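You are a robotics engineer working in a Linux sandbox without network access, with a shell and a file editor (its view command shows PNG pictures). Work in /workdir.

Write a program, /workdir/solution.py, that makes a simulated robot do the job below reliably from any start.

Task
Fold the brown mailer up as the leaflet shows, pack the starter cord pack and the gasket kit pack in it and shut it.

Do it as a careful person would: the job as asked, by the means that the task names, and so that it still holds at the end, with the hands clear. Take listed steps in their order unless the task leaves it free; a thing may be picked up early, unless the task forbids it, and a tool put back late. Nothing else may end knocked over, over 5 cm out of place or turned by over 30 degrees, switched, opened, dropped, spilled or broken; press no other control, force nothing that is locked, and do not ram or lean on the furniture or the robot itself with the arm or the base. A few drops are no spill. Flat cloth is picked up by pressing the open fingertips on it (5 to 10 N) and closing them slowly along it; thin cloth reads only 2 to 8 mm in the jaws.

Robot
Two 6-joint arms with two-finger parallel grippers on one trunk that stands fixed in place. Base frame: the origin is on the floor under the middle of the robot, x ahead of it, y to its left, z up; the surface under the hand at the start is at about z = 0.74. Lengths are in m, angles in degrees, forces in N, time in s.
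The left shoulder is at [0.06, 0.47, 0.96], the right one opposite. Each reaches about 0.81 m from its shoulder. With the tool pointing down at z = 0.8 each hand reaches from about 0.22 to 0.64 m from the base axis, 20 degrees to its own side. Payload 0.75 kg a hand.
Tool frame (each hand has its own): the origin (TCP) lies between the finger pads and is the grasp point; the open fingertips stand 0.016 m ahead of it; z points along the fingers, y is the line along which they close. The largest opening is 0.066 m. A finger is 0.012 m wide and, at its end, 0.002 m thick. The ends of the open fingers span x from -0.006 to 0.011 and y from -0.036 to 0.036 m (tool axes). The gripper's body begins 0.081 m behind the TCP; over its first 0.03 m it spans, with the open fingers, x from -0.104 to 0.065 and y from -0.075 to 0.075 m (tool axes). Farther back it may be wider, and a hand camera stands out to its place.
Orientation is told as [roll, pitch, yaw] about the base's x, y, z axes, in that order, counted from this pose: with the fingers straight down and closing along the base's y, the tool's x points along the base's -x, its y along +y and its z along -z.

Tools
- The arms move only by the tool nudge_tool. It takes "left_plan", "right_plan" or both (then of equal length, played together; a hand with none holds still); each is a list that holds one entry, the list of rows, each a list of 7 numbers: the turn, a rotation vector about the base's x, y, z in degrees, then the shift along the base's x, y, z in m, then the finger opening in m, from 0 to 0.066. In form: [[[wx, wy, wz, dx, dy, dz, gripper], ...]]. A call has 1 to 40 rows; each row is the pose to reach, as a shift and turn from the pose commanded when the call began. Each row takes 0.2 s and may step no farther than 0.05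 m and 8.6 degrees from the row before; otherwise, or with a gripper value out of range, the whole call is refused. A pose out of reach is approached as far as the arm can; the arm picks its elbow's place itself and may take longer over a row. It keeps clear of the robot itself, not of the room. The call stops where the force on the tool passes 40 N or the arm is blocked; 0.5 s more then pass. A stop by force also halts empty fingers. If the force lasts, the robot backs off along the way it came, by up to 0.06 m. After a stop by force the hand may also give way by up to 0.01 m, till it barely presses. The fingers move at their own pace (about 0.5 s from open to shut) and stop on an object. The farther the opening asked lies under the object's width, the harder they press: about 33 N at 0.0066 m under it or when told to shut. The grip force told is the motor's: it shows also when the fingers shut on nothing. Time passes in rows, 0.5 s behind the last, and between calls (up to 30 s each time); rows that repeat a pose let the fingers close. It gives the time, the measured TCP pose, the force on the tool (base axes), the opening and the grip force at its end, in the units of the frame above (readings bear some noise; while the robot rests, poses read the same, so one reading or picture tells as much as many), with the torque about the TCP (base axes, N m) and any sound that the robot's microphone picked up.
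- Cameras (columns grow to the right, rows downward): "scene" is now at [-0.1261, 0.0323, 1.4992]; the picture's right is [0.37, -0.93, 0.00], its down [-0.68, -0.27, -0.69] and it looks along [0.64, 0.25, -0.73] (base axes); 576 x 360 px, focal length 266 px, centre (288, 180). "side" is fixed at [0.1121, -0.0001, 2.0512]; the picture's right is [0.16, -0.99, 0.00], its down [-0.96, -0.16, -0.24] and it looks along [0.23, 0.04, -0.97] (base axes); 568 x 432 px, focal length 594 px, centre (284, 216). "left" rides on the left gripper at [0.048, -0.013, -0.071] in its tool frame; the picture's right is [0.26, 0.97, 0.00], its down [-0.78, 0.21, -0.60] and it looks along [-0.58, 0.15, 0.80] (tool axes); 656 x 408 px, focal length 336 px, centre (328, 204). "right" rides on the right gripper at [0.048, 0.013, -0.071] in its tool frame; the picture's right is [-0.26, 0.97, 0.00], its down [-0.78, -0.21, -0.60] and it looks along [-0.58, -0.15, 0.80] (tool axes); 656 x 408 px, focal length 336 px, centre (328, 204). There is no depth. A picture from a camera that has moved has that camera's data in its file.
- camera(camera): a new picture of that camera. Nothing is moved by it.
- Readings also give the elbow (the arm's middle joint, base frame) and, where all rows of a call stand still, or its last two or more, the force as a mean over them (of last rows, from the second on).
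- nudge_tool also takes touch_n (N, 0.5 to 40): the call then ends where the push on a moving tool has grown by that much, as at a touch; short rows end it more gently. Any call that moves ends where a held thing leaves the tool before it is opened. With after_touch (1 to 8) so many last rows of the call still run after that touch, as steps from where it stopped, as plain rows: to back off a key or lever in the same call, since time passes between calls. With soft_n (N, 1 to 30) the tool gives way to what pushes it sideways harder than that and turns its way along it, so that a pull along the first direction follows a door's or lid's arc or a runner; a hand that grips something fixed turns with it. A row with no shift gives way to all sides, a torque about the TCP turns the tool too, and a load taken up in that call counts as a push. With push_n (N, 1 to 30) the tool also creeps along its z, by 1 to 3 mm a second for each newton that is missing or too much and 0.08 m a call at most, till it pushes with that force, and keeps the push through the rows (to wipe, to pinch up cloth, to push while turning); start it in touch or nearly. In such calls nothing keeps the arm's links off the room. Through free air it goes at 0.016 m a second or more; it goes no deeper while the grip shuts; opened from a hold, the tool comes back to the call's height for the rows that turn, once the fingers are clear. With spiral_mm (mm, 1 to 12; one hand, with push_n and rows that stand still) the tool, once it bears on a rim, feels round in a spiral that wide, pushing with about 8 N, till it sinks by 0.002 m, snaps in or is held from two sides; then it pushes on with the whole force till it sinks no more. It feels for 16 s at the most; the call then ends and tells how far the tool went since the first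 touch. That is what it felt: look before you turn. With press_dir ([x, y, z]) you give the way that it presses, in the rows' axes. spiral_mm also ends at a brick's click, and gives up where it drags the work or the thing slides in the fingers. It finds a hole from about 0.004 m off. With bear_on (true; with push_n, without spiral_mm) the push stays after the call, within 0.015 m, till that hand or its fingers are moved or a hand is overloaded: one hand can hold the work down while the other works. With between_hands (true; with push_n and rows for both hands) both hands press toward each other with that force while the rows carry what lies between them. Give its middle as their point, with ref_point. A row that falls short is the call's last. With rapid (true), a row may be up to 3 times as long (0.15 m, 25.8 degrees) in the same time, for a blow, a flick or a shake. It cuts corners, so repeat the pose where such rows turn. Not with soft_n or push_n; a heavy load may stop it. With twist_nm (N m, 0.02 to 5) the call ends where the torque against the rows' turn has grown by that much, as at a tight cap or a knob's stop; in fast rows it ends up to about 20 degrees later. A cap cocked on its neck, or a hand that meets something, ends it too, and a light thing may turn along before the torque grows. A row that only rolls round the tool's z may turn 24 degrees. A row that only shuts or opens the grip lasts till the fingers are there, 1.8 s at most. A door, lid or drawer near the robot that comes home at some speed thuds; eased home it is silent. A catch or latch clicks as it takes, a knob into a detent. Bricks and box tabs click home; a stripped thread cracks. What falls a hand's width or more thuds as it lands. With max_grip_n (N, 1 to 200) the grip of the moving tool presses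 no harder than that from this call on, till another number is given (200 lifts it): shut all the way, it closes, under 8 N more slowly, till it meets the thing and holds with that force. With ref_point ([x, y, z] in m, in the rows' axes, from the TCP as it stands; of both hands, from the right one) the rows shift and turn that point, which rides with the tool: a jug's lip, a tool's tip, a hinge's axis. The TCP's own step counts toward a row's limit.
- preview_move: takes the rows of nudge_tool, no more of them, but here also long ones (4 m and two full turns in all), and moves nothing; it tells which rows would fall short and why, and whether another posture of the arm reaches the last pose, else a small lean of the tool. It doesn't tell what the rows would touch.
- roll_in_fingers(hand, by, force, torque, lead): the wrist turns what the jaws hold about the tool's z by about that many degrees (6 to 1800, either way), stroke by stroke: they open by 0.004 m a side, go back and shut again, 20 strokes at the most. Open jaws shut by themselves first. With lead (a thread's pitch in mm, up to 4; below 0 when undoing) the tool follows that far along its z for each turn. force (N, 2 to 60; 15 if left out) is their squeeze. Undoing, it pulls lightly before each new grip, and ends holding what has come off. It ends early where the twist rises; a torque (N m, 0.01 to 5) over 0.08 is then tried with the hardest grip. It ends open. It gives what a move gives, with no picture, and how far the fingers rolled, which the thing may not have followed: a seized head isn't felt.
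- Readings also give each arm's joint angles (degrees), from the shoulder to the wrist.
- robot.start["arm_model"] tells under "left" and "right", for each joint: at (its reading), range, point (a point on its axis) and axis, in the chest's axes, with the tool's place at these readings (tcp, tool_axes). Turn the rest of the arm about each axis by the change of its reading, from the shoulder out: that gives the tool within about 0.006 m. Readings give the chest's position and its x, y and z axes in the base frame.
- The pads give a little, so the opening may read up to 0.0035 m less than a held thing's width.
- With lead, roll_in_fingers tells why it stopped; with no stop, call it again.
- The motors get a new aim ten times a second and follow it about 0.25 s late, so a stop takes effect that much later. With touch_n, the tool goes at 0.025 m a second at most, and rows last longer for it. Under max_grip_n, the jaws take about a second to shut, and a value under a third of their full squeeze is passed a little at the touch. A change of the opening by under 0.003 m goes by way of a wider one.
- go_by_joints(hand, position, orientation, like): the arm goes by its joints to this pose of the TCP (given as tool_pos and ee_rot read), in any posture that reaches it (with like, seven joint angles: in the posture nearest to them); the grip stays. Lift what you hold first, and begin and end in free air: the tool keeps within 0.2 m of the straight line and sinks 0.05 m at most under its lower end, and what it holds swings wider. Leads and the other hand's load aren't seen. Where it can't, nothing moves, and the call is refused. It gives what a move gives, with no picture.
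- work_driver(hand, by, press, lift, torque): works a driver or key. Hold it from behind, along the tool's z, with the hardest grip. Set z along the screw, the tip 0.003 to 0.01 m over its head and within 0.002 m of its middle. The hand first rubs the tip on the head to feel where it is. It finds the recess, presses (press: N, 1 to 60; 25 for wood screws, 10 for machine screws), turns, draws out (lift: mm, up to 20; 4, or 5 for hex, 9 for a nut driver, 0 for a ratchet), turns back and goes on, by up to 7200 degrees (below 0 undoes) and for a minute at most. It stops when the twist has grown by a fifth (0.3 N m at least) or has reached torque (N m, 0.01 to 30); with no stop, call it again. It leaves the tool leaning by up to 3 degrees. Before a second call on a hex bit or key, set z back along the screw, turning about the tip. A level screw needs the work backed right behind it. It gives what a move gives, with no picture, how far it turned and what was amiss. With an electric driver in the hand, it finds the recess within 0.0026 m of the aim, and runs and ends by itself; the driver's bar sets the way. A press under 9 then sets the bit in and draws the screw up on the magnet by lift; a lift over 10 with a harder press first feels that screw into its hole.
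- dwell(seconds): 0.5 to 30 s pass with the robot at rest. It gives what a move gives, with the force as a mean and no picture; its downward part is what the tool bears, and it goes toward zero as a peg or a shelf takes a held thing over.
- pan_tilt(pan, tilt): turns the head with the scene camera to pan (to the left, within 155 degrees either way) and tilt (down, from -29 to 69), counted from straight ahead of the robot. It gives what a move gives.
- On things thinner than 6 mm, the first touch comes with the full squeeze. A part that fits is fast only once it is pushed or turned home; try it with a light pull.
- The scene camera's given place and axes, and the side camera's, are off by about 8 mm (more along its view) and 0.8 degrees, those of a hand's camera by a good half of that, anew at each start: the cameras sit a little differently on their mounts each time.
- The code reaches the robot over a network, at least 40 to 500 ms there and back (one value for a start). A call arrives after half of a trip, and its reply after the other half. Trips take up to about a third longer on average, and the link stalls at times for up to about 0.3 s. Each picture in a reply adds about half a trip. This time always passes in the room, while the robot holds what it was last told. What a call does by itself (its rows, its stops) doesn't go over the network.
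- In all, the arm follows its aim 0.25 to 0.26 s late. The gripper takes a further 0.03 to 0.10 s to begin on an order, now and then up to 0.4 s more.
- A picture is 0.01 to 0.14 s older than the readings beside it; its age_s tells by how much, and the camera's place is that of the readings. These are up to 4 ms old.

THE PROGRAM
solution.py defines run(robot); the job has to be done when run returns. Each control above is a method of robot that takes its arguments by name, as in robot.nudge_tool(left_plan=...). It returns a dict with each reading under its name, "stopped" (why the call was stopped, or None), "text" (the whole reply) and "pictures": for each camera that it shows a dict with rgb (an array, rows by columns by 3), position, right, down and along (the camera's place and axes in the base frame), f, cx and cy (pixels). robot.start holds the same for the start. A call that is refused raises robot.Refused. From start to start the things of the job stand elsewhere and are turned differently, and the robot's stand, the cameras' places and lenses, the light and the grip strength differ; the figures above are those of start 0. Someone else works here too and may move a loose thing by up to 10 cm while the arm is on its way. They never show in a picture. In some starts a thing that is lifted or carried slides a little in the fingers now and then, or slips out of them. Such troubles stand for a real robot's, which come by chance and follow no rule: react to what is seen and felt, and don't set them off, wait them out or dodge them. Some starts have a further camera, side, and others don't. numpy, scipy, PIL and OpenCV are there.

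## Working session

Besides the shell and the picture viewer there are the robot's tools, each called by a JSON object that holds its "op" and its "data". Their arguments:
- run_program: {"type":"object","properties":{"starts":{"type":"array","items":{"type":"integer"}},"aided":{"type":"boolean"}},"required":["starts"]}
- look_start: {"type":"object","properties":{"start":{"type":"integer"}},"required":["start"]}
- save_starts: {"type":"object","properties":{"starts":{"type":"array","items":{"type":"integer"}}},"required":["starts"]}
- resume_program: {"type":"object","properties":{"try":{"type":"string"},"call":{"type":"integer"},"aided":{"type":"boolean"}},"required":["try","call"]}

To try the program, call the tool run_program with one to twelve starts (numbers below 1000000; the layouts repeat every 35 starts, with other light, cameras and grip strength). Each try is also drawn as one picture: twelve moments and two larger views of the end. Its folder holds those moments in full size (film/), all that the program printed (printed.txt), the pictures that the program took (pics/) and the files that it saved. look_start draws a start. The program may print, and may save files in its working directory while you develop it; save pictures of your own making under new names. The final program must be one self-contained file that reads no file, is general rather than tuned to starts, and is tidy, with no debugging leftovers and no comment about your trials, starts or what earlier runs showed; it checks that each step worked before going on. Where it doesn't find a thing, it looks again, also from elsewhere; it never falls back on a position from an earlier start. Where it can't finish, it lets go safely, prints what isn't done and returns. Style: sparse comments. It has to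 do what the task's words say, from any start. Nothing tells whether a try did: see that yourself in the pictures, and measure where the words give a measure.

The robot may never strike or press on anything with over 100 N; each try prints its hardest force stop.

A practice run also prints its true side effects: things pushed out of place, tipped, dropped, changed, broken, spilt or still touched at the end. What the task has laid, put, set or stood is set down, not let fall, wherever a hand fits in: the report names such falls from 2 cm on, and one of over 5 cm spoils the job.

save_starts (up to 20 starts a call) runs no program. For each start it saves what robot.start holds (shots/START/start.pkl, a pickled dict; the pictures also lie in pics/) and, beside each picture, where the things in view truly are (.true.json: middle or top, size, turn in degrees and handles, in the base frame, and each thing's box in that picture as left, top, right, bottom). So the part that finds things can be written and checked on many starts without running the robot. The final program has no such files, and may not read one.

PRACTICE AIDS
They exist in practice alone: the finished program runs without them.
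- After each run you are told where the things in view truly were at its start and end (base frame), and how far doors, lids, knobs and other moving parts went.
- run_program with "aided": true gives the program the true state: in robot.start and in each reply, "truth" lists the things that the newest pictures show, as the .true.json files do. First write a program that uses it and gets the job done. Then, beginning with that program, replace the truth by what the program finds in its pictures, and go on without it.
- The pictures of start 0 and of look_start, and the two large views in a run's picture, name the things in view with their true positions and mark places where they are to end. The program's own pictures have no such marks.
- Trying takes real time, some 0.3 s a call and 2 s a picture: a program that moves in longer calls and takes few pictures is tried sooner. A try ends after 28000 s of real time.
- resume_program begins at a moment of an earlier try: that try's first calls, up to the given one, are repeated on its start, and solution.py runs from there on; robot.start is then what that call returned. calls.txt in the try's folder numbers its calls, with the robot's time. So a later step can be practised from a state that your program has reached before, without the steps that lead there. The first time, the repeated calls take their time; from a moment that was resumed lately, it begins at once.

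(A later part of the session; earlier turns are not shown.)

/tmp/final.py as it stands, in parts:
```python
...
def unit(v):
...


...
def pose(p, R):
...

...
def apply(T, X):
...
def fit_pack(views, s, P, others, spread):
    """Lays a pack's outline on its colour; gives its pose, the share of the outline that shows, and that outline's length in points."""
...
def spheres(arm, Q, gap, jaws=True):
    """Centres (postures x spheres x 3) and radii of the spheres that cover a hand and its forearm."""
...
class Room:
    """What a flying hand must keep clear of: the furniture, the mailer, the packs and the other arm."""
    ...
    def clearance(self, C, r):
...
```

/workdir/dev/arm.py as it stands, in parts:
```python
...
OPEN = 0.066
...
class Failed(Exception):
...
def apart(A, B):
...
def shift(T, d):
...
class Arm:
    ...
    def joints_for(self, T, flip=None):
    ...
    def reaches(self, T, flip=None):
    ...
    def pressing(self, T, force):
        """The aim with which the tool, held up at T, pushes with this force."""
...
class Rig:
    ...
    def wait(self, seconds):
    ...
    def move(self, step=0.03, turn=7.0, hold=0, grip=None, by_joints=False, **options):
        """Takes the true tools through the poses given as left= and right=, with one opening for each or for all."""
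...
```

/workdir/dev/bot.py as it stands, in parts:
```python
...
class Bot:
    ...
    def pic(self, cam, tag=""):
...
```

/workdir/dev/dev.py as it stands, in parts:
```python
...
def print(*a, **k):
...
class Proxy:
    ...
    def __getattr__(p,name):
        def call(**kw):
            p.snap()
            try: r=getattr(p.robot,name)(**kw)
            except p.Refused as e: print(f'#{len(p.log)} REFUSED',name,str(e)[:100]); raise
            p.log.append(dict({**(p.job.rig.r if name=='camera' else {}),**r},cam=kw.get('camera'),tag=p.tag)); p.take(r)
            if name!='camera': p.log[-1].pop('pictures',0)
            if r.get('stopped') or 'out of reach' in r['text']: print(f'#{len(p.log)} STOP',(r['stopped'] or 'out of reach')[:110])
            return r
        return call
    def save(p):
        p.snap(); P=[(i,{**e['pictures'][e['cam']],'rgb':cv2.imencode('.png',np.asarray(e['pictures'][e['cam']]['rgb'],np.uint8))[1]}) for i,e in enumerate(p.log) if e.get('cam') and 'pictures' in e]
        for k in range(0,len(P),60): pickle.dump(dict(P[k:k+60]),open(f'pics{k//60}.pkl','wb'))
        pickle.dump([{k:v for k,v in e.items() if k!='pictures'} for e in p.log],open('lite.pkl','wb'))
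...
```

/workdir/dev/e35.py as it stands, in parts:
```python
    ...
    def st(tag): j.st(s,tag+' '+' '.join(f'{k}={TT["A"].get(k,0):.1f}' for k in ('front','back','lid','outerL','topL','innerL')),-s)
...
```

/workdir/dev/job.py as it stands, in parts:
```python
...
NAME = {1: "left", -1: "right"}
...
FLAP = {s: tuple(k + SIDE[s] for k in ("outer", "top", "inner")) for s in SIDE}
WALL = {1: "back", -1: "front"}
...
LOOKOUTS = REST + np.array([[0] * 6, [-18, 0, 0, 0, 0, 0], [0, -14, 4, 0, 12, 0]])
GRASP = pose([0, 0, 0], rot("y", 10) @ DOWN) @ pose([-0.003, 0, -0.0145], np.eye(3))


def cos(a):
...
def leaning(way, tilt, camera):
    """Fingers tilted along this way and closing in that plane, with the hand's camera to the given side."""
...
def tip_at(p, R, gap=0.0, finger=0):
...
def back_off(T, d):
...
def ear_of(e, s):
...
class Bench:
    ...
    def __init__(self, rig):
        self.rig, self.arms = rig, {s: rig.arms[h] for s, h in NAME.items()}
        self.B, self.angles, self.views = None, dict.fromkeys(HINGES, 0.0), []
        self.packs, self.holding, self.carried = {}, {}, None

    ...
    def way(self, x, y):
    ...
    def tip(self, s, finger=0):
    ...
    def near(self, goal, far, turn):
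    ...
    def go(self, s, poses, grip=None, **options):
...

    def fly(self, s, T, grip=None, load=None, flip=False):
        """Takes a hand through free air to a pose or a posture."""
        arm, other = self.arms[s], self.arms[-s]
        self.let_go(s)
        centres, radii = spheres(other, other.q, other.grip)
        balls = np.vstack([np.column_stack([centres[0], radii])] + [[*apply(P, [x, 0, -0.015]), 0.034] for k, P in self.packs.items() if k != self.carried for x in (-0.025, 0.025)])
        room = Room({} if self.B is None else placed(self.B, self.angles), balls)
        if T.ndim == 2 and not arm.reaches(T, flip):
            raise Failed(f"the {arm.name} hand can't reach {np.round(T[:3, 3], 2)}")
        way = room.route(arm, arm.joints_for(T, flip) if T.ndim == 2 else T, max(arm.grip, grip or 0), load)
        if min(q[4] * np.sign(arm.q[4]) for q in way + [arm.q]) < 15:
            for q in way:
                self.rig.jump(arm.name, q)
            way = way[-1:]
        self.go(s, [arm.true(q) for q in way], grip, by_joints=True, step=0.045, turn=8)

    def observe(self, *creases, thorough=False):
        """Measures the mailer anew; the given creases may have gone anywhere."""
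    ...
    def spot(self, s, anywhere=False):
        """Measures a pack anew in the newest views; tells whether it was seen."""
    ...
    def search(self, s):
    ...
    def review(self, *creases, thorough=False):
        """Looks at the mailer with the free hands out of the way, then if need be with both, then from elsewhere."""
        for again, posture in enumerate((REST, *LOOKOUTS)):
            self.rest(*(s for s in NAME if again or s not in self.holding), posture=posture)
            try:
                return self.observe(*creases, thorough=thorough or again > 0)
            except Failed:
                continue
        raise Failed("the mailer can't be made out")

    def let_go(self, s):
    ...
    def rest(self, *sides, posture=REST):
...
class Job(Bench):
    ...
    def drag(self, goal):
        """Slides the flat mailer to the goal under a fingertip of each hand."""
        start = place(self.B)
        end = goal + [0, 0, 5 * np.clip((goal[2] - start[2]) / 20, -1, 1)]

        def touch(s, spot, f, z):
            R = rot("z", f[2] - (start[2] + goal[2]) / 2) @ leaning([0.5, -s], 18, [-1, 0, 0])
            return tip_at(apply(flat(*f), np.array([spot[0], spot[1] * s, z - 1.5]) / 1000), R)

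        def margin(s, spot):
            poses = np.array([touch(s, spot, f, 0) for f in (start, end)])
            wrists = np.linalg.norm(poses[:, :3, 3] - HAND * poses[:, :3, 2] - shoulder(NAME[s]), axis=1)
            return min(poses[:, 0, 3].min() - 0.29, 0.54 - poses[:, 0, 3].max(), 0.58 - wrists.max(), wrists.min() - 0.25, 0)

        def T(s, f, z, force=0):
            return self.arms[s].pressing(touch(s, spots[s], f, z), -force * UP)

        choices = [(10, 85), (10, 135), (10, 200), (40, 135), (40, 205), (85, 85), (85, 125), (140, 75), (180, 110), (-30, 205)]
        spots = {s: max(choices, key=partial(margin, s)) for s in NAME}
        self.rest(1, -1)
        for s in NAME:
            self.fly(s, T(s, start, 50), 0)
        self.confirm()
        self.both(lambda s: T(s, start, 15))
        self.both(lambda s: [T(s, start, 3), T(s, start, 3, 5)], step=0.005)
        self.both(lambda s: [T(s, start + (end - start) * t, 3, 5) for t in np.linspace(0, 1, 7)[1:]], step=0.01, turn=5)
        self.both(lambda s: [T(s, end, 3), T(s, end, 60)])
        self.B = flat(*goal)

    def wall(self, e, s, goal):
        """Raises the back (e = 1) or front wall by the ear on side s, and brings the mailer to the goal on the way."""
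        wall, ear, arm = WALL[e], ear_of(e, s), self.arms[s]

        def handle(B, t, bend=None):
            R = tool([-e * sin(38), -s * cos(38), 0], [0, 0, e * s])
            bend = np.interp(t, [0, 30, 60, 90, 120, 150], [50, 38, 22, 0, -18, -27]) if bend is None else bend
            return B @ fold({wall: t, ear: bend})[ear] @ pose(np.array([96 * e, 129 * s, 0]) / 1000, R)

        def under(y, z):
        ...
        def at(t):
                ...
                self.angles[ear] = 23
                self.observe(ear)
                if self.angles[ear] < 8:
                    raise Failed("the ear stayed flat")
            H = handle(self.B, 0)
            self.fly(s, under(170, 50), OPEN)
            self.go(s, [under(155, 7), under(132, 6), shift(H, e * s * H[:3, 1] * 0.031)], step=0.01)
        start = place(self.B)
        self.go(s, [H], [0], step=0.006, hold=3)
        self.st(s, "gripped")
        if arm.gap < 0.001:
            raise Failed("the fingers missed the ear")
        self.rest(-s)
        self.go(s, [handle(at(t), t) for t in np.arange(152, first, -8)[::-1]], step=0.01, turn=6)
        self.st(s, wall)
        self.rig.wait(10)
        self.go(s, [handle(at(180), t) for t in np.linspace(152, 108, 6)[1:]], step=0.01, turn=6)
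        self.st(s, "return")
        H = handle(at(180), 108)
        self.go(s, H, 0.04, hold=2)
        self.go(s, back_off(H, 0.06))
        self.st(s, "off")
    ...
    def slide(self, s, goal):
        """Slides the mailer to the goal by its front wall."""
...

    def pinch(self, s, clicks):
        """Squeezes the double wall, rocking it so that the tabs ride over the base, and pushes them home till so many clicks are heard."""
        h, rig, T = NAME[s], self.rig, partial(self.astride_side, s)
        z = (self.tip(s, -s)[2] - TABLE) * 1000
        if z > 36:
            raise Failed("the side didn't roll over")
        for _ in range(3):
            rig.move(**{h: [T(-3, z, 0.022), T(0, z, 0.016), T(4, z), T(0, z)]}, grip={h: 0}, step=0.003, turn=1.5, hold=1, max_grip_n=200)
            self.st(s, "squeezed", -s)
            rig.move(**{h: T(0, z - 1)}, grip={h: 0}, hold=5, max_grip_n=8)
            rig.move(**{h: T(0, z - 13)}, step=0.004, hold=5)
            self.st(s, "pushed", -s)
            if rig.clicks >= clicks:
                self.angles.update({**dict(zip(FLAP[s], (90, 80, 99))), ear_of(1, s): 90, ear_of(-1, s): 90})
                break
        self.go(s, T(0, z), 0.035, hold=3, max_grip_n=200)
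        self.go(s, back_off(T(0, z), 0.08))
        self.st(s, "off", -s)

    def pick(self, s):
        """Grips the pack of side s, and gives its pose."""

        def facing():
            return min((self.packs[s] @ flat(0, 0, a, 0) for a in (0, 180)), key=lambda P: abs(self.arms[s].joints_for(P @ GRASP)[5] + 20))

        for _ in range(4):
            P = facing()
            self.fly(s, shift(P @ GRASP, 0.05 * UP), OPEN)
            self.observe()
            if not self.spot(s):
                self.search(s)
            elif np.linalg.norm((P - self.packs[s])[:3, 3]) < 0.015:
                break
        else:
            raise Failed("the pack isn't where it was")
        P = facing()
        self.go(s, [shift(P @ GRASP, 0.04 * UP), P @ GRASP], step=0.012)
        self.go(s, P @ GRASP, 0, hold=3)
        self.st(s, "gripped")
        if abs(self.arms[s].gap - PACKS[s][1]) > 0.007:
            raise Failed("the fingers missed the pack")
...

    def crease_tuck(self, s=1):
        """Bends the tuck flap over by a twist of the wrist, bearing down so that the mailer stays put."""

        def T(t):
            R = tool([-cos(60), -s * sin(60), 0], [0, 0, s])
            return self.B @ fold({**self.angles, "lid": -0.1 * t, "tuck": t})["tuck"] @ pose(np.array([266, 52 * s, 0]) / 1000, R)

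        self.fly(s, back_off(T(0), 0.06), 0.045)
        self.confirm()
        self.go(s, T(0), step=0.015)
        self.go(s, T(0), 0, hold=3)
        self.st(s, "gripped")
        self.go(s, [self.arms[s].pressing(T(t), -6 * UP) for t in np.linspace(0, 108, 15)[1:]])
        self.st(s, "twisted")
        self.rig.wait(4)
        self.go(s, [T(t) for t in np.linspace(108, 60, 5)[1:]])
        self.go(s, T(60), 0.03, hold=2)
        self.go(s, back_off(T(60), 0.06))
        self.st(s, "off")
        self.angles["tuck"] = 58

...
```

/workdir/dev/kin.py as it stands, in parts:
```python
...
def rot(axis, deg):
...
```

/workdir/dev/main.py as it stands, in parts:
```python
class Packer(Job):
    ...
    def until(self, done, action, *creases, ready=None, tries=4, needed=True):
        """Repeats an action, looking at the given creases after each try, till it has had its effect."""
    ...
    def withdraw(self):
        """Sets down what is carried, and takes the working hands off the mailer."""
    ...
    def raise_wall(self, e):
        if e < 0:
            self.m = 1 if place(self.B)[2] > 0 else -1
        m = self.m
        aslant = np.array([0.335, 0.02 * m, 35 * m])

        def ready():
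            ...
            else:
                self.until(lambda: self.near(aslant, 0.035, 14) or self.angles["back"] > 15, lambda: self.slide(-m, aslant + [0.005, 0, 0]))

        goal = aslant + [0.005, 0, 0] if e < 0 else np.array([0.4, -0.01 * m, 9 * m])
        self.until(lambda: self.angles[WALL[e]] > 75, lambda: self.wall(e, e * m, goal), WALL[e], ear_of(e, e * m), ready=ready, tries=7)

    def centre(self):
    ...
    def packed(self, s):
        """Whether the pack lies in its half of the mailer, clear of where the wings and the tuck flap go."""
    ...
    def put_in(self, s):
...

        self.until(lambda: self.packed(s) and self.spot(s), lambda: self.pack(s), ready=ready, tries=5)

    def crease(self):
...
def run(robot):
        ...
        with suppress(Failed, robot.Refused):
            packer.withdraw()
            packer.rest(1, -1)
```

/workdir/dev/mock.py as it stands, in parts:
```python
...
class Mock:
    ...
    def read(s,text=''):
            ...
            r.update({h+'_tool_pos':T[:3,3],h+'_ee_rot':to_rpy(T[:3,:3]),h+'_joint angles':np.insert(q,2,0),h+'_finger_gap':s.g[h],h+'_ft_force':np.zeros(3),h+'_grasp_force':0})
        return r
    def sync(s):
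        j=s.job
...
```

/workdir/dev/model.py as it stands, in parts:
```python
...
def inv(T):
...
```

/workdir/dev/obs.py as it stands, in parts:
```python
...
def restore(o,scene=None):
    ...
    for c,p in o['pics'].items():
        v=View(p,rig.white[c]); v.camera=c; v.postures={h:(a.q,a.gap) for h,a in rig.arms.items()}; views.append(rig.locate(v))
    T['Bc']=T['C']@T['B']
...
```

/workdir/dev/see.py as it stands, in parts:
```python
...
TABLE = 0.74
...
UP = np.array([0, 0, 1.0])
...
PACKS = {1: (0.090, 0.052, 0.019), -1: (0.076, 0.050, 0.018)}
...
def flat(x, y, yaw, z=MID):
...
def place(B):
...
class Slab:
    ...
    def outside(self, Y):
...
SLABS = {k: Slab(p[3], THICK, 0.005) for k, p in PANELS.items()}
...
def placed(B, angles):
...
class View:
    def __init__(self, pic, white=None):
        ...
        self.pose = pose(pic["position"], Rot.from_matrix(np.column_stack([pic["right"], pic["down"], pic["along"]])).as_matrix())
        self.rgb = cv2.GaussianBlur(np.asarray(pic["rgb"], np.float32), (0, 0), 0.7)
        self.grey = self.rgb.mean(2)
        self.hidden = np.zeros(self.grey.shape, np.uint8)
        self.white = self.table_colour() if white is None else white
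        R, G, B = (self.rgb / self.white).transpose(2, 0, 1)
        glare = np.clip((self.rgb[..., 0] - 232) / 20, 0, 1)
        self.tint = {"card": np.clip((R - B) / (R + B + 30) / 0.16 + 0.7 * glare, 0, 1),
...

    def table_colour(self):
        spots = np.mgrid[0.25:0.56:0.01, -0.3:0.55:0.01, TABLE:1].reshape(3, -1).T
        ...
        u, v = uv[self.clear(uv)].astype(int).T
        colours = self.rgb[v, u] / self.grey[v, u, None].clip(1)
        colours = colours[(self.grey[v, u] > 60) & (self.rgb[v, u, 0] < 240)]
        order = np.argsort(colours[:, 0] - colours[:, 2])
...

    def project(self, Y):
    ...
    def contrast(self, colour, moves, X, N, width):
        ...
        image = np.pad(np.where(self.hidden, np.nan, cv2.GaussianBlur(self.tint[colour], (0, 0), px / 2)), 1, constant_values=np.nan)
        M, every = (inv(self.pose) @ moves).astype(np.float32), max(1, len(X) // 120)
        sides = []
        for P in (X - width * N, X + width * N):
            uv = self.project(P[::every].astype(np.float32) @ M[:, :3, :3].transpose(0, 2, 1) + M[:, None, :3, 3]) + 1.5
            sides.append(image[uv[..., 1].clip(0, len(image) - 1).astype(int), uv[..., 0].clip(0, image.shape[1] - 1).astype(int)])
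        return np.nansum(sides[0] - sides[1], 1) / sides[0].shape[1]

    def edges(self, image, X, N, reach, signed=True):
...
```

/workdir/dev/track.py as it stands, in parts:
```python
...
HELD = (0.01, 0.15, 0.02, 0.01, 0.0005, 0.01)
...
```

```bash
cd /workdir/dev; mkdir -p ../keep/dev_068 && cp *.py ../keep/dev_068/ && python3 - <<'E'
import re
def sub(f,a,b):
    s=open(f).read(); assert s.count(a)==1,(f,a,s.count(a)); open(f,'w').write(s.replace(a,b))
# memory
sub('see.py','''        M, every = (inv(self.pose) @ moves).astype(np.float32), max(1, len(X) // 120)
        sides = []
        for P in (X - width * N, X + width * N):
            uv = self.project(P[::every].astype(np.float32) @ M[:, :3, :3].transpose(0, 2, 1) + M[:, None, :3, 3]) + 1.5
            sides.append(image[uv[..., 1].clip(0, len(image) - 1).astype(int), uv[..., 0].clip(0, image.shape[1] - 1).astype(int)])
        return np.nansum(sides[0] - sides[1], 1) / sides[0].shape[1]
''','''        points, scores = np.array([X - width * N, X + width * N], np.float32)[:, None, ::max(1, len(X) // 120)], []
        for M in np.array_split((inv(self.pose) @ moves).astype(np.float32), len(moves) // 1000 + 1):
            uv = self.project(points @ M[:, :3, :3].transpose(0, 2, 1) + M[:, None, :3, 3]) + 1.5
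            inner, outer = image[uv[..., 1].clip(0, len(image) - 1).astype(int), uv[..., 0].clip(0, image.shape[1] - 1).astype(int)]
            scores.append(np.nansum(inner - outer, 1) / inner.shape[1])
        return np.concatenate(scores)
''')
sub('see.py','''        self.rgb = cv2.GaussianBlur(np.asarray(pic["rgb"], np.float32), (0, 0), 0.7)
        self.grey = self.rgb.mean(2)
''','''        rgb = cv2.GaussianBlur(np.asarray(pic["rgb"], np.float32), (0, 0), 0.7)
        self.grey = rgb.mean(2)
''')
sub('see.py','''self.table_colour() if white is None else white
        R, G, B = (self.rgb / self.white).transpose(2, 0, 1)
        glare = np.clip((self.rgb[..., 0] - 232)''','''self.table_colour(rgb) if white is None else white
        R, G, B = (rgb / self.white).transpose(2, 0, 1)
        glare = np.clip((rgb[..., 0] - 232)''')
sub('see.py','def table_colour(self):','def table_colour(self, rgb):')
sub('see.py','''        colours = self.rgb[v, u] / self.grey[v, u, None].clip(1)
        colours = colours[(self.grey[v, u] > 60) & (self.rgb[v, u, 0] < 240)]''','''        colours = rgb[v, u] / self.grey[v, u, None].clip(1)
        colours = colours[(self.grey[v, u] > 60) & (rgb[v, u, 0] < 240)]''')
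sub('obs.py',"v=View(p,rig.white[c]); v.camera=c;","v=View(p,rig.white[c]); v.rgb=np.asarray(p['rgb'],np.float32); v.camera=c;")
sub('dev.py',"            if name!='camera': p.log[-1].pop('pictures',0)\n","""            if name!='camera': p.log[-1].pop('pictures',0)
            else: c=kw['camera']; p.log[-1]['pictures']={c:{**r['pictures'][c],'rgb':cv2.imencode('.png',np.asarray(r['pictures'][c]['rgb'],np.uint8))[1]}}
""")
sub('dev.py',"""P=[(i,{**e['pictures'][e['cam']],'rgb':cv2.imencode('.png',np.asarray(e['pictures'][e['cam']]['rgb'],np.uint8))[1]}) for""","""P=[(i,e['pictures'][e['cam']]) for""")
sub('dev.py',"            return r\n        return call","""            if 'click' in r['text'].partition('heard:')[2] and name!='nudge_tool': print(f'#{len(p.log)} click',name)
            if 'thud' in r['text'].partition('heard:')[2]: print(f'#{len(p.log)} THUD')
            return r
        return call""")
# front wall
sub('job.py','''    def wall(self, e, s, goal):
        """Raises the back (e = 1) or front wall by the ear on side s, and brings the mailer to the goal on the way."""''','''    def wall(self, e, s, start, goal):
        """Raises the back (e = 1) or front wall by the ear on side s, while taking the mailer from the start to the goal."""''')
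sub('job.py','''        start = place(self.B)
        self.go(s, [H], [0], step=0.006, hold=3)''','''        self.go(s, [H], [0], step=0.006, hold=3)''')
sub('job.py',"[handle(at(t), t) for t in np.arange(152, first, -8)[::-1]]","[handle(at(t), t) for t in [first, *np.arange(152, first, -8)[::-1]]]")
sub('main.py','''self.near(aslant, 0.035, 14) or self.angles["back"] > 15, lambda: self.slide(-m, aslant + [0.005, 0, 0]))

        goal = aslant + [0.005, 0, 0] if e < 0 else np.array([0.4, -0.01 * m, 9 * m])
        self.until(lambda: self.angles[WALL[e]] > 75, lambda: self.wall(e, e * m, goal), WALL[e], ear_of(e, e * m), ready=ready, tries=7)
''','''self.near(aslant, 0.03, 9) or self.angles["back"] > 15, lambda: self.slide(-m, aslant))

        def action():
            # the front wall's far ear has to rise clear of the robot's plate, with the lid short of the leaflet
            places = ([0.352, 0.008 * m, 42 * m], aslant) if e < 0 else (place(self.B), [0.4, -0.01 * m, 9 * m])
            self.wall(e, e * m, *np.array(places))

        self.until(lambda: self.angles[WALL[e]] > 75, action, WALL[e], ear_of(e, e * m), ready=ready, tries=7)
''')
sub('main.py','aslant = np.array([0.335, 0.02 * m, 35 * m])','aslant = np.array([0.338, 0.02 * m, 35 * m])')
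# pinch
s=open('job.py').read()
a=s.index('    def pinch('); b=s.index('    def crease_tuck(')
s=s[:a]+'''    def pinch(self, s, clicks):
        """Squeezes the double wall, rocking it so that the tabs ride over the base, and pushes them home till so many clicks are heard."""
        h, arm, rig, T = NAME[s], self.arms[s], self.rig, partial(self.astride_side, s)
        for _ in range(7):
            z = (self.tip(s, -s)[2] - TABLE) * 1000
            if z > 36:
                raise Failed("the side didn't roll over")
            rig.move(**{h: [T(-3, z, 0.022), T(0, z, 0.016), T(4, z), T(0, z)]}, grip={h: 0}, step=0.003, turn=1.5, hold=1, max_grip_n=200)
            self.st(s, "squeezed", -s)
            if arm.gap > 0.025:
                raise Failed("the side has jammed")
            if rig.clicks < clicks and z < 14:
                rig.move(**{h: T(0, z)}, grip={h: 0.014}, hold=2)
                rig.move(**{h: T(0, 24)}, step=0.005)
            elif rig.clicks < clicks:
                rig.move(**{h: T(0, z - 1)}, grip={h: 0}, hold=5, max_grip_n=8)
                rig.move(**{h: T(0, z - 13)}, step=0.004, hold=5)
                for _ in range(4):
                    if rig.clicks < clicks:
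                        rig.wait(3)
                self.st(s, "pushed", -s)
            if rig.clicks >= clicks:
                self.angles.update({**dict(zip(FLAP[s], (90, 80, 99))), ear_of(1, s): 90, ear_of(-1, s): 90})
                break
        self.go(s, T(0, z), 0.035, hold=3, max_grip_n=200)
        self.go(s, back_off(T(0, z), 0.08))
        self.st(s, "off", -s)

    def roomiest(self, s, poses, gap):
        """Of these poses at a pack, the one that leaves the hand room and little to roll, and that room."""
        arm, room, rated = self.arms[s], self.room(s, s), []
        for T in poses:
            if arm.reaches(T, False):
                q = arm.joints_for(T, False)
                free = room.clearance(*spheres(arm, q, gap))[0]
                rated.append((abs(q[5] + 120) - 2e4 * min(free, 0.002), free, T))
        if not rated:
            raise Failed("a pack is out of reach")
        return min(rated, key=lambda r: r[0])[:0:-1]

    def in_mailer(self, s):
        return SLABS["base"].outside(apply(inv(self.B), self.packs[s][:3, 3])) < 0

    def draw_out(self, s):
        """Draws a pack away from the mailer's walls under the shut fingertips."""
        p = self.packs[s][:3, 3]
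        d = ((self.B @ SPOT[s])[:3, 3] - p) * [1, 1, 0] if self.in_mailer(s) else 0.07 * self.way(0, s)
        top = p + 0.01 * unit(d) + PACKS[s][2] / 2 * UP
        T, _ = self.roomiest(s, [tip_at(top, leaning(-d, tilt, UP) @ rot("z", a)) for tilt in (5, 20) for a in range(0, 360, 30)], 0)
        self.fly(s, shift(T, 0.07 * UP), 0)
        self.go(s, [shift(T, 0.008 * UP), T] + [self.arms[s].pressing(shift(T, k * d), -5 * UP) for k in (0, 1)], step=0.008)
        self.go(s, [shift(T, d), shift(T, d + 0.07 * UP)], step=0.02)
        self.packs[s] = shift(self.packs[s], d)

    def pick(self, s):
        """Grips the pack of side s, and gives the hand's pose."""
        for _ in range(5):
            before, gap = self.packs[s], PACKS[s][1] + 0.011 if self.in_mailer(s) else OPEN
            T, free = self.roomiest(s, [before @ flat(0, 0, a, 0) @ GRASP for a in (0, 180)], gap)
            self.st(s, f"room {free:.3f}")
            if free < -0.014:
                self.draw_out(s)
                self.search(s)
                continue
            self.fly(s, shift(T, 0.06 * UP), gap)
            self.observe()
            if not self.spot(s):
                self.search(s)
            elif np.linalg.norm((before - self.packs[s])[:3, 3]) < 0.015:
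                break
        else:
            raise Failed("the pack isn't where it was")
        T = min((self.packs[s] @ flat(0, 0, a, 0) @ GRASP for a in (0, 180)), key=lambda other: apart(other, T)[1])
        self.go(s, [shift(T, 0.04 * UP), T], step=0.012)
        self.go(s, T, 0, hold=3)
        self.st(s, "gripped")
        if abs(self.arms[s].gap - PACKS[s][1]) > 0.007:
            raise Failed("the fingers missed the pack")
        self.packs[s], self.carried = T @ inv(GRASP), s
        return T

    def set_down(self, s, P, rise, grasp=GRASP):
        self.go(s, P @ grasp, step=0.012, hold=1)
        self.st(s, "down")
        self.go(s, P @ grasp, PACKS[s][1] + 0.007, hold=2)
        self.packs[s], self.carried = P, None
        self.go(s, shift(P @ grasp, rise * UP), step=0.02)

    def put_back(self, s):
        arm, above = self.arms[s], shift(self.packs[s] @ GRASP, 0.02 * UP)
        if arm.at[2, 3] > above[2, 3] + 0.01 or self.in_mailer(s):
            self.go(s, shift(arm.aim, max(0, TABLE + 0.11 - arm.aim[2, 3]) * UP))
            self.fly(s, shift(above, 0.07 * UP), load=0.055)
        else:
            self.fly(s, above)
        self.set_down(s, self.packs[s], 0.06)

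    def park(self, s, x, y):
        """Moves a pack out of the way, just clear of the table."""
        self.go(s, shift(self.pick(s), 0.014 * UP), step=0.01)
        goal = flat(x, y, 180, self.packs[s][2, 3])
        self.go(s, shift(goal @ GRASP, 0.014 * UP), by_joints=True)
        self.set_down(s, goal, 0.05)

    def pack(self, s):
        """Carries the pack of side s low to that side of the mailer, lifts it over the wall and sets it down."""
        arm, T = self.arms[s], self.pick(s)
        inside, before = self.in_mailer(s), place(self.B)
        self.go(s, shift(T, 0.02 * UP), step=0.01)
        for _ in range(0 if inside else 3):
            before, beside = place(self.B), shift(self.B @ SPOT[s] @ GRASP, 0.135 * self.way(0, s) + 0.018 * UP)
            if (arm.at - self.B)[:3, 3] @ self.way(0, s) > 0.14:
                self.fly(s, beside)
            else:
                self.go(s, shift(arm.aim, 0.07 * UP))
                self.fly(s, beside, load=0.055)
            self.observe()
            if self.near(before, 0.02, 8):
                break
        P, share, _ = (arm.at @ inv(GRASP), 1, 0) if inside else fit_pack(self.views, s, arm.at @ inv(GRASP), placed(self.B, self.angles), HELD)
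        slid, turned = apart(P, arm.at @ inv(GRASP))
        self.st(s, f"held {share:.2f} {slid:.4f} {turned:.1f}")
        if arm.gap < 0.04 or share < 0.6 or slid > 0.014 or turned > 12:
            raise Failed("the pack has slipped")
        grasp = inv(P) @ arm.at
        above = shift(self.B @ SPOT[s] @ grasp, (0.018 if inside else 0.075) * UP)
        self.go(s, [shift(arm.aim, (above - arm.aim)[2, 3] * UP), above], step=0.02)
        self.set_down(s, self.B @ SPOT[s], 0.08, grasp)
        self.laid.add(s)

'''+s[b:]
open('job.py','w').write(s)
sub('job.py','''        arm, other = self.arms[s], self.arms[-s]
        self.let_go(s)
        centres, radii = spheres(other, other.q, other.grip)
        balls = np.vstack([np.column_stack([centres[0], radii])] + [[*apply(P, [x, 0, -0.015]), 0.034] for k, P in self.packs.items() if k != self.carried for x in (-0.025, 0.025)])
        room = Room({} if self.B is None else placed(self.B, self.angles), balls)
''','''        arm, room = self.arms[s], self.room(s, self.carried)
        self.let_go(s)
''')
sub('job.py','''    def fly(self, s, T''','''    def room(self, s, without):
        """The obstacles for a hand, without the given pack."""
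        centres, radii = spheres(self.arms[-s], self.arms[-s].q, self.arms[-s].grip)
        packs = [[*apply(P, [x, 0, -0.015]), 0.034] for k, P in self.packs.items() if k != without for x in (-0.025, 0.025)]
        return Room({} if self.B is None else placed(self.B, self.angles), np.vstack([np.column_stack([centres[0], radii]), *packs]))

    def fly(self, s, T''')
sub('job.py','self.packs, self.holding, self.carried = {}, {}, None','self.packs, self.holding, self.carried, self.laid = {}, {}, None, set()')
sub('job.py','''pose([-0.003, 0, -0.0145], np.eye(3))
''','''pose([-0.003, 0, -0.0145], np.eye(3))
SPOT = {s: flat(0.0065 - 0.0015 * s, 0.031 * s, 180, size[2] / 2 + 0.002) for s, size in PACKS.items()}
''')
sub('job.py','''            self.rest(*(s for s in NAME if again or s not in self.holding), posture=posture)
            try:
                return''','''            try:
                self.rest(*(s for s in NAME if again or s not in self.holding), posture=posture)
                return''')
sub('main.py','''        self.until(lambda: self.packed(s) and self.spot(s), lambda: self.pack(s), ready=ready, tries=5)
''','''        self.until(lambda: s in self.laid and self.packed(s) and self.spot(s), lambda: self.pack(s), ready=ready, tries=5, needed=False)
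        if not (self.spot(s) and self.packed(s)):
            raise Failed("the pack didn't get into its place")
''')
sub('main.py','''            packer.withdraw()
            packer.rest(1, -1)
''','''            packer.withdraw()
        for s in (1, -1) * 2:
            with suppress(Failed, robot.Refused):
                packer.rest(s)
''')
E
./b.sh e33.py; OMP_NUM_THREADS=1 python3 mock.py 10; grep -v OBS /tmp/mock/out.txt | cut -c1-150 | tail -62
```

```text
mock 610 calls 948 s sim, 99 s real
#331 down l tip (55,395,3) push (-5,2,14) F0 g50 box(1,-1,0)  
#346 gripped r tip (-66,-38,43) push (3,4,-8) F0 g2 box(0,-1,0) outerL=8 
#349 slid r tip (-75,-34,97) push (2,1,-9) F0 g30 box(-25,4,1)  
#368 gripped l tip (-38,90,55) push (6,-6,-11) F0 g2 box(1,-1,0) front=77 outerR=7 tuck=3 wingR=4 
#369 pulled l tip (-22,91,33) push (-2,3,8) F0 g2 box(1,-1,0)  
#371 off l tip (-19,97,100) push (1,-3,-10) F0 g30 box(1,-1,0)  
#379 gripped l tip (34,90,55) push (6,-5,-10) F0 g2 box(1,-1,0) front=86 
#380 pulled l tip (18,95,29) push (-1,0,8) F0 g2 box(1,-1,0)  
#382 off l tip (-10,99,84) push (9,-7,-11) F0 g30 box(1,-1,0)  
== #387 6 roll the left side t=613
#390 through l tip (-13,61,104) push (-2,5,7) F0 g2 box(1,-1,0) back=86 outerL=9 topL=2 
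#391 through l tip (-11,192,97) push (3,-5,-9) F0 g2 box(1,-1,0)  
#399 through l tip (-18,79,66) push (4,-5,-10) F0 g2 box(2,-2,0) innerL=16 outerL=42 
#400 through l tip (-13,157,83) push (4,-6,-10) F0 g2 box(2,-2,0)  
#408 through l tip (-11,55,96) push (-3,6,9) F0 g66 box(1,-1,0) outerL=48 topL=21 wingL=2 
#409 down l tip (-11,95,5) push (-2,2,8) F0 g26 box(1,-1,0)  
#410 squeezed l tip (-11,91,-2) push (-3,3,8) F0 g2 box(1,-1,0)  
#413 squeezed l tip (-11,91,28) push (-3,3,8) F0 g2 box(1,-1,0)  
#415 pushed l tip (-13,92,13) push (-2,3,10) F0 g2 box(1,-1,0)  
#417 off l tip (-31,103,122) push (3,-1,-10) F0 g35 box(1,-1,0)  
== #422 7 roll the right side t=688
#438 through r tip (-13,-61,104) push (-2,-5,8) F0 g2 box(2,1,-0) bearL=90 fearL=90 innerL=99 outerL=90 outerR=9 topL=80 topR=2 
#439 through r tip (-11,-192,97) push (3,5,-9) F0 g2 box(2,1,-0)  
#447 through r tip (-18,-79,65) push (4,5,-10) F0 g2 box(2,1,-0) innerR=16 outerR=42 
#448 through r tip (-13,-157,83) push (4,6,-10) F0 g2 box(2,1,-0)  
#456 through r tip (-11,-53,95) push (-3,-6,9) F0 g66 box(1,1,-0) outerR=48 topR=21 
#457 down r tip (-11,-95,5) push (-2,-2,8) F0 g26 box(1,1,-0)  
#458 squeezed r tip (-11,-91,-2) push (-3,-3,8) F0 g2 box(1,1,-0)  
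#461 squeezed r tip (-11,-91,28) push (-2,-3,8) F0 g2 box(1,1,-0)  
#463 pushed r tip (-12,-92,13) push (-2,-3,10) F0 g2 box(1,1,-0)  
#465 off r tip (-31,-103,122) push (3,1,-10) F0 g35 box(1,1,-0)  
== #470 8 pack the starter cord t=776
#480 gripped r tip (-58,-33,48) push (1,1,-10) F0 g2 box(0,-1,0) bearR=90 fearR=90 innerR=99 outerR=90 topR=79 
#483 slid r tip (-62,-34,99) push (1,1,-9) F0 g30 box(-24,2,1)  
#493 room 0.008 l tip (-39,292,278) push (-3,3,5) F0 g66 box(1,-0,0) tuck=5 
#500 gripped l tip (17,376,16) push (3,-1,-15) F0 g50 box(2,0,-0) outerR=89 
#506 held 0.99 0.0010 0.2 l tip (7,167,24) push (-3,2,9) F0 g50 box(1,0,-0) outerL=88 wingL=3 wingR=5 
#508 down l tip (4,37,-1) push (-2,1,9) F0 g50 box(1,0,-0)  
== #516 9 pack the gasket kit t=820
#520 room 0.007 r tip (-37,-292,278) push (-3,-3,5) F0 g66 box(1,-0,0) back=84 front=84 
#527 gripped r tip (136,-284,19) push (2,1,-10) F0 g48 box(1,-1,0) outerL=86 outerR=87 
#533 held 0.98 0.0011 0.1 r tip (9,-167,23) push (-3,-2,9) F0 g48 box(1,-1,0)  
#535 down r tip (7,-37,-1) push (-2,-1,9) F0 g48 box(1,-1,0)  
== #543 10 crease the tuck flap t=844
#550 gripped l tip (76,39,212) push (4,-6,-5) F0 g0 box(0,0,-0)  
#551 twisted l tip (62,39,145) push (-6,8,4) F0 g2 box(0,0,-0)  
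#555 off l tip (37,91,219) push (10,-13,-7) F0 g30 box(0,0,-0)  
== #561 11 shut the lid t=876
#571 gripped l tip (63,119,129) push (4,-6,-5) F0 g2 box(1,-0,0) outerR=85 tuck=59 
#571 gripped r tip (62,-119,129) push (4,6,-5) F0 g2 box(1,-0,0)  
#573 pushed l tip (25,62,122) push (-4,5,5) F0 g2 box(1,-0,0)  
#573 pushed r tip (25,-61,122) push (-5,-5,5) F0 g2 box(1,-0,0)  
#575 eased l tip (-2,84,90) push (3,-3,-4) F0 g2 box(1,-0,0)  
#575 eased r tip (-1,-87,78) push (-4,-2,4) F0 g2 box(1,-0,0)  
#577 left wing l tip (-51,94,95) push (5,-4,-6) F0 g26 box(1,-0,0)  
#591 astride(np.float64(38.0), np.float64(63.40526682099274)) l tip (-15,19,141) push (1,-2,-5) F0 g63 box(-0,-1,-0) back=89 lid=38 wingL=87 wingR=87 
#593 left wing r tip (-59,-87,90) push (4,3,-5) F0 g26 box(-0,-1,-0)  
#598 astride(70, 101) l tip (-34,23,68) push (-2,4,10) F0 g48 box(-0,-1,-0)  
#599 astride(72,) l tip (-44,20,82) push (-2,4,7) F0 g66 box(-0,-1,-0)  
#600 astride(98,) l tip (-52,23,44) push (-1,4,10) F0 g66 box(-0,-1,-0)  
#602 astride(75,) l tip (-42,17,97) push (1,-4,-10) F0 g66 box(-0,-1,-0)  
DONE 948.2999999999996
```

{"op": "run_program", "data": {"starts": [3518,3521,3522,3523,3528,3516,3535,3536,3537,3539], "aided": true}}

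```text
start 3518: the program ran to its end; ended at 1244 s after 579 calls; force stops 0; side effects: none; picture: runs/071_start3518/film.png
truly, at the start (base frame, m): brown mailer middle [0.258, -0.01, 0.741], turned -64.0 degrees; starter cord pack middle [0.411, 0.305, 0.749], turned 67.0 degrees; brown mailer inside top [0.261, -0.009, 0.743], turned -64.0 degrees; gasket kit pack middle [0.482, -0.265, 0.749], turned 4.0 degrees; brown mailer right outer wall middle [0.312, -0.123, 0.741], turned to -0.0 degrees (shut 90.0, open 0.0); brown mailer right wall top middle [0.328, -0.154, 0.741], turned to 0.0 degrees (shut 90.0, open 0.0); brown mailer right back ear middle [0.386, -0.076, 0.741], turned to 0.0 degrees (shut 90.0, open 0.0); brown mailer right inner wall middle [0.343, -0.185, 0.741], turned to 0.0 degrees (shut 90.0, open 0.0); brown mailer left back ear middle [0.285, 0.131, 0.741], turned to 0.0 degrees (shut 90.0, open 0.0); brown mailer left lid wing middle [0.369, 0.161, 0.741], turned to 0.0 degrees (shut 90.0, open 0.0); brown mailer right front ear middle [0.23, -0.152, 0.741], turned to -0.0 degrees (shut 90.0, open 0.0); brown mailer back wall middle [0.337, 0.028, 0.741], turned to -0.0 degrees (shut 90.0, open 0.0); brown mailer left outer wall middle [0.203, 0.102, 0.741], turned to -0.0 degrees (shut 90.0, open 0.0); brown mailer lid middle [0.414, 0.066, 0.741], turned to -0.0 degrees (shut 90.0, open 0.0); brown mailer right lid wing middle [0.461, -0.028, 0.741], turned to 0.0 degrees (shut 90.0, open 0.0); brown mailer left wall top middle [0.188, 0.133, 0.741], turned to 0.0 degrees (shut 90.0, open 0.0)
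truly, at the end (base frame, m): brown mailer middle [0.391, -0.004, 0.741], turned -93.0 degrees; brown mailer inside top [0.395, -0.004, 0.743], turned -93.0 degrees; gasket kit pack middle [0.391, -0.035, 0.752], turned -3.0 degrees; brown mailer right wall top middle [0.386, -0.094, 0.805], turned to 79.7 degrees (shut 90.0, open 0.0); brown mailer left wall top middle [0.395, 0.086, 0.805], turned to 80.4 degrees (shut 90.0, open 0.0); brown mailer right outer wall middle [0.386, -0.097, 0.773], turned to 89.6 degrees (shut 90.0, open 0.0); brown mailer right front ear middle [0.353, -0.092, 0.773], turned to 89.5 degrees (shut 90.0, open 0.0); brown mailer right lid wing middle [0.39, -0.086, 0.779], turned to 89.0 degrees (shut 90.0, open 0.0); brown mailer right inner wall middle [0.387, -0.09, 0.775], turned to 99.6 degrees (shut 90.0, open 0.0); brown mailer right back ear middle [0.418, -0.095, 0.772], turned to 89.5 degrees (shut 90.0, open 0.0); brown mailer left front ear middle [0.361, 0.088, 0.773], turned to 89.5 degrees (shut 90.0, open 0.0); brown mailer left outer wall middle [0.395, 0.089, 0.773], turned to 89.6 degrees (shut 90.0, open 0.0); brown mailer left lid wing middle [0.397, 0.078, 0.779], turned to 89.0 degrees (shut 90.0, open 0.0); brown mailer left inner wall middle [0.395, 0.082, 0.775], turned to 98.8 degrees (shut 90.0, open 0.0); brown mailer left back ear middle [0.426, 0.085, 0.772], turned to 89.5 degrees (shut 90.0, open 0.0); brown mailer lid middle [0.393, -0.004, 0.802], turned to 92.9 degrees (shut 90.0, open 0.0)
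truly, parts that move: brown mailer right outer wall turns from 90 (shut) to 0 (open) degrees: -0 at the start, -0 to 90.3 on the way, 89.6 at the end; brown mailer right wall top turns from 90 (shut) to 0 (open) degrees: 0 at the start, 0 to 96.8 on the way, 79.7 at the end; brown mailer right back ear turns from 90 (shut) to 0 (open) degrees: 0 at the start, -22.4 to 153.3 on the way, 89.5 at the end; brown mailer right inner wall turns from 90 (shut) to 0 (open) degrees: 0 at the start, 0 to 112.4 on the way, 99.6 at the end; brown mailer left back ear turns from 90 (shut) to 0 (open) degrees: 0 at the start, -25.7 to 156.1 on the way, 89.5 at the end; brown mailer left lid wing turns from 90 (shut) to 0 (open) degrees: 0 at the start, -0.5 to 97.3 on the way, 89 at the end; brown mailer right front ear turns from 90 (shut) to 0 (open) degrees: -0 at the start, -25.5 to 150.7 on the way, 89.5 at the end; brown mailer back wall turns from 90 (shut) to 0 (open) degrees: -0 at the start, -0 to 145.8 on the way, 89.5 at the end

start 3521: the program ran to its end; ended at 1070 s after 545 calls; force stops 1, the hardest at 40 N; side effects: none; picture: runs/071_start3521/film.png
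truly, at the start (base frame, m): brown mailer middle [0.323, -0.02, 0.741], turned -91.0 degrees; starter cord pack middle [0.474, 0.273, 0.749], turned 131.0 degrees; brown mailer inside top [0.327, -0.021, 0.743], turned -91.0 degrees; gasket kit pack middle [0.506, -0.216, 0.749], turned -143.0 degrees; brown mailer left inner wall middle [0.326, 0.174, 0.741], turned to 0.0 degrees (shut 90.0, open 0.0); brown mailer left wall top middle [0.326, 0.139, 0.741], turned to 0.0 degrees (shut 90.0, open 0.0); brown mailer left back ear middle [0.412, 0.093, 0.741], turned to 0.0 degrees (shut 90.0, open 0.0); brown mailer left outer wall middle [0.325, 0.105, 0.741], turned to -0.0 degrees (shut 90.0, open 0.0); brown mailer left lid wing middle [0.5, 0.082, 0.741], turned to 0.0 degrees (shut 90.0, open 0.0); brown mailer left front ear middle [0.238, 0.096, 0.741], turned to -0.0 degrees (shut 90.0, open 0.0); brown mailer right wall top middle [0.32, -0.18, 0.741], turned to 0.0 degrees (shut 90.0, open 0.0); brown mailer right outer wall middle [0.321, -0.145, 0.741], turned to -0.0 degrees (shut 90.0, open 0.0); brown mailer right inner wall middle [0.32, -0.215, 0.741], turned to 0.0 degrees (shut 90.0, open 0.0); brown mailer back wall middle [0.411, -0.022, 0.741], turned to -0.0 degrees (shut 90.0, open 0.0); brown mailer right front ear middle [0.235, -0.134, 0.741], turned to -0.0 degrees (shut 90.0, open 0.0); brown mailer right back ear middle [0.408, -0.137, 0.741], turned to 0.0 degrees (shut 90.0, open 0.0)
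truly, at the end (base frame, m): brown mailer middle [0.399, 0.003, 0.741], turned -92.0 degrees; starter cord pack middle [0.399, 0.037, 0.752], turned -2.0 degrees; brown mailer inside top [0.403, 0.003, 0.743], turned -92.0 degrees; gasket kit pack middle [0.4, -0.027, 0.752], turned -2.0 degrees; brown mailer left wall top middle [0.401, 0.094, 0.805], turned to 79.8 degrees (shut 90.0, open 0.0); brown mailer right wall top middle [0.397, -0.087, 0.805], turned to 79.8 degrees (shut 90.0, open 0.0); brown mailer left front ear middle [0.368, 0.094, 0.773], turned to 89.5 degrees (shut 90.0, open 0.0); brown mailer right front ear middle [0.363, -0.086, 0.773], turned to 89.5 degrees (shut 90.0, open 0.0); brown mailer right outer wall middle [0.397, -0.09, 0.773], turned to 89.6 degrees (shut 90.0, open 0.0); brown mailer left outer wall middle [0.401, 0.097, 0.773], turned to 89.6 degrees (shut 90.0, open 0.0); brown mailer left lid wing middle [0.405, 0.086, 0.779], turned to 89.0 degrees (shut 90.0, open 0.0); brown mailer left inner wall middle [0.401, 0.09, 0.775], turned to 99.4 degrees (shut 90.0, open 0.0); brown mailer right lid wing middle [0.401, -0.079, 0.779], turned to 89.0 degrees (shut 90.0, open 0.0); brown mailer right inner wall middle [0.397, -0.083, 0.775], turned to 99.5 degrees (shut 90.0, open 0.0); brown mailer right back ear middle [0.429, -0.087, 0.772], turned to 89.5 degrees (shut 90.0, open 0.0); brown mailer left back ear middle [0.434, 0.093, 0.772], turned to 89.5 degrees (shut 90.0, open 0.0)
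truly, parts that move: brown mailer left inner wall turns from 90 (shut) to 0 (open) degrees: 0 at the start, 0 to 111.7 on the way, 99.4 at the end; brown mailer left wall top turns from 90 (shut) to 0 (open) degrees: 0 at the start, 0 to 96.6 on the way, 79.8 at the end; brown mailer left back ear turns from 90 (shut) to 0 (open) degrees: 0 at the start, -20.5 to 154.6 on the way, 89.5 at the end; brown mailer left outer wall turns from 90 (shut) to 0 (open) degrees: -0 at the start, -0 to 90.3 on the way, 89.6 at the end; brown mailer left lid wing turns from 90 (shut) to 0 (open) degrees: 0 at the start, 0 to 98.7 on the way, 89 at the end; brown mailer left front ear turns from 90 (shut) to 0 (open) degrees: -0 at the start, -25.8 to 149.7 on the way, 89.5 at the end; brown mailer right wall top turns from 90 (shut) to 0 (open) degrees: 0 at the start, 0 to 96.3 on the way, 79.8 at the end; brown mailer right outer wall turns from 90 (shut) to 0 (open) degrees: -0 at the start, -0 to 90.4 on the way, 89.6 at the end

start 3522: the program ran to its end; ended at 1267 s after 577 calls; force stops 0; side effects: none; picture: runs/071_start3522/film.png
truly, at the start (base frame, m): brown mailer middle [0.376, -0.048, 0.741], turned -110.0 degrees; starter cord pack middle [0.449, 0.302, 0.749], turned 96.0 degrees; brown mailer inside top [0.38, -0.05, 0.743], turned -110.0 degrees; gasket kit pack middle [0.574, -0.337, 0.749], turned 15.0 degrees; brown mailer left front ear middle [0.335, 0.09, 0.741], turned to -0.0 degrees (shut 90.0, open 0.0); brown mailer left outer wall middle [0.42, 0.069, 0.741], turned to -0.0 degrees (shut 90.0, open 0.0); brown mailer left wall top middle [0.432, 0.102, 0.741], turned to 0.0 degrees (shut 90.0, open 0.0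); brown mailer left inner wall middle [0.444, 0.134, 0.741], turned to 0.0 degrees (shut 90.0, open 0.0); brown mailer front wall middle [0.294, -0.018, 0.741], turned to 0.0 degrees (shut 90.0, open 0.0); brown mailer left back ear middle [0.497, 0.029, 0.741], turned to 0.0 degrees (shut 90.0, open 0.0); brown mailer back wall middle [0.459, -0.079, 0.741], turned to -0.0 degrees (shut 90.0, open 0.0); brown mailer right front ear middle [0.255, -0.126, 0.741], turned to -0.0 degrees (shut 90.0, open 0.0); brown mailer left lid wing middle [0.577, -0.01, 0.741], turned to 0.0 degrees (shut 90.0, open 0.0); brown mailer right outer wall middle [0.332, -0.165, 0.741], turned to -0.0 degrees (shut 90.0, open 0.0); brown mailer lid middle [0.54, -0.109, 0.741], turned to -0.0 degrees (shut 90.0, open 0.0); brown mailer right back ear middle [0.417, -0.186, 0.741], turned to 0.0 degrees (shut 90.0, open 0.0)
truly, at the end (base frame, m): brown mailer middle [0.398, 0.003, 0.741], turned -91.0 degrees; starter cord pack middle [0.404, 0.036, 0.752], turned -2.0 degrees; brown mailer inside top [0.402, 0.002, 0.743], turned -91.0 degrees; gasket kit pack middle [0.402, -0.029, 0.752], turned -2.0 degrees; brown mailer left wall top middle [0.401, 0.093, 0.805], turned to 79.2 degrees (shut 90.0, open 0.0); brown mailer right wall top middle [0.396, -0.088, 0.805], turned to 78.9 degrees (shut 90.0, open 0.0); brown mailer left front ear middle [0.367, 0.094, 0.774], turned to 89.5 degrees (shut 90.0, open 0.0); brown mailer left outer wall middle [0.401, 0.096, 0.773], turned to 89.6 degrees (shut 90.0, open 0.0); brown mailer right front ear middle [0.362, -0.087, 0.774], turned to 89.5 degrees (shut 90.0, open 0.0); brown mailer right outer wall middle [0.396, -0.091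, 0.773], turned to 89.6 degrees (shut 90.0, open 0.0); brown mailer left inner wall middle [0.401, 0.089, 0.775], turned to 100.0 degrees (shut 90.0, open 0.0); brown mailer left lid wing middle [0.405, 0.085, 0.779], turned to 89.0 degrees (shut 90.0, open 0.0); brown mailer right lid wing middle [0.401, -0.08, 0.779], turned to 89.1 degrees (shut 90.0, open 0.0); brown mailer right inner wall middle [0.396, -0.084, 0.775], turned to 100.3 degrees (shut 90.0, open 0.0); brown mailer right back ear middle [0.429, -0.088, 0.773], turned to 89.5 degrees (shut 90.0, open 0.0); brown mailer left back ear middle [0.433, 0.092, 0.773], turned to 89.5 degrees (shut 90.0, open 0.0)
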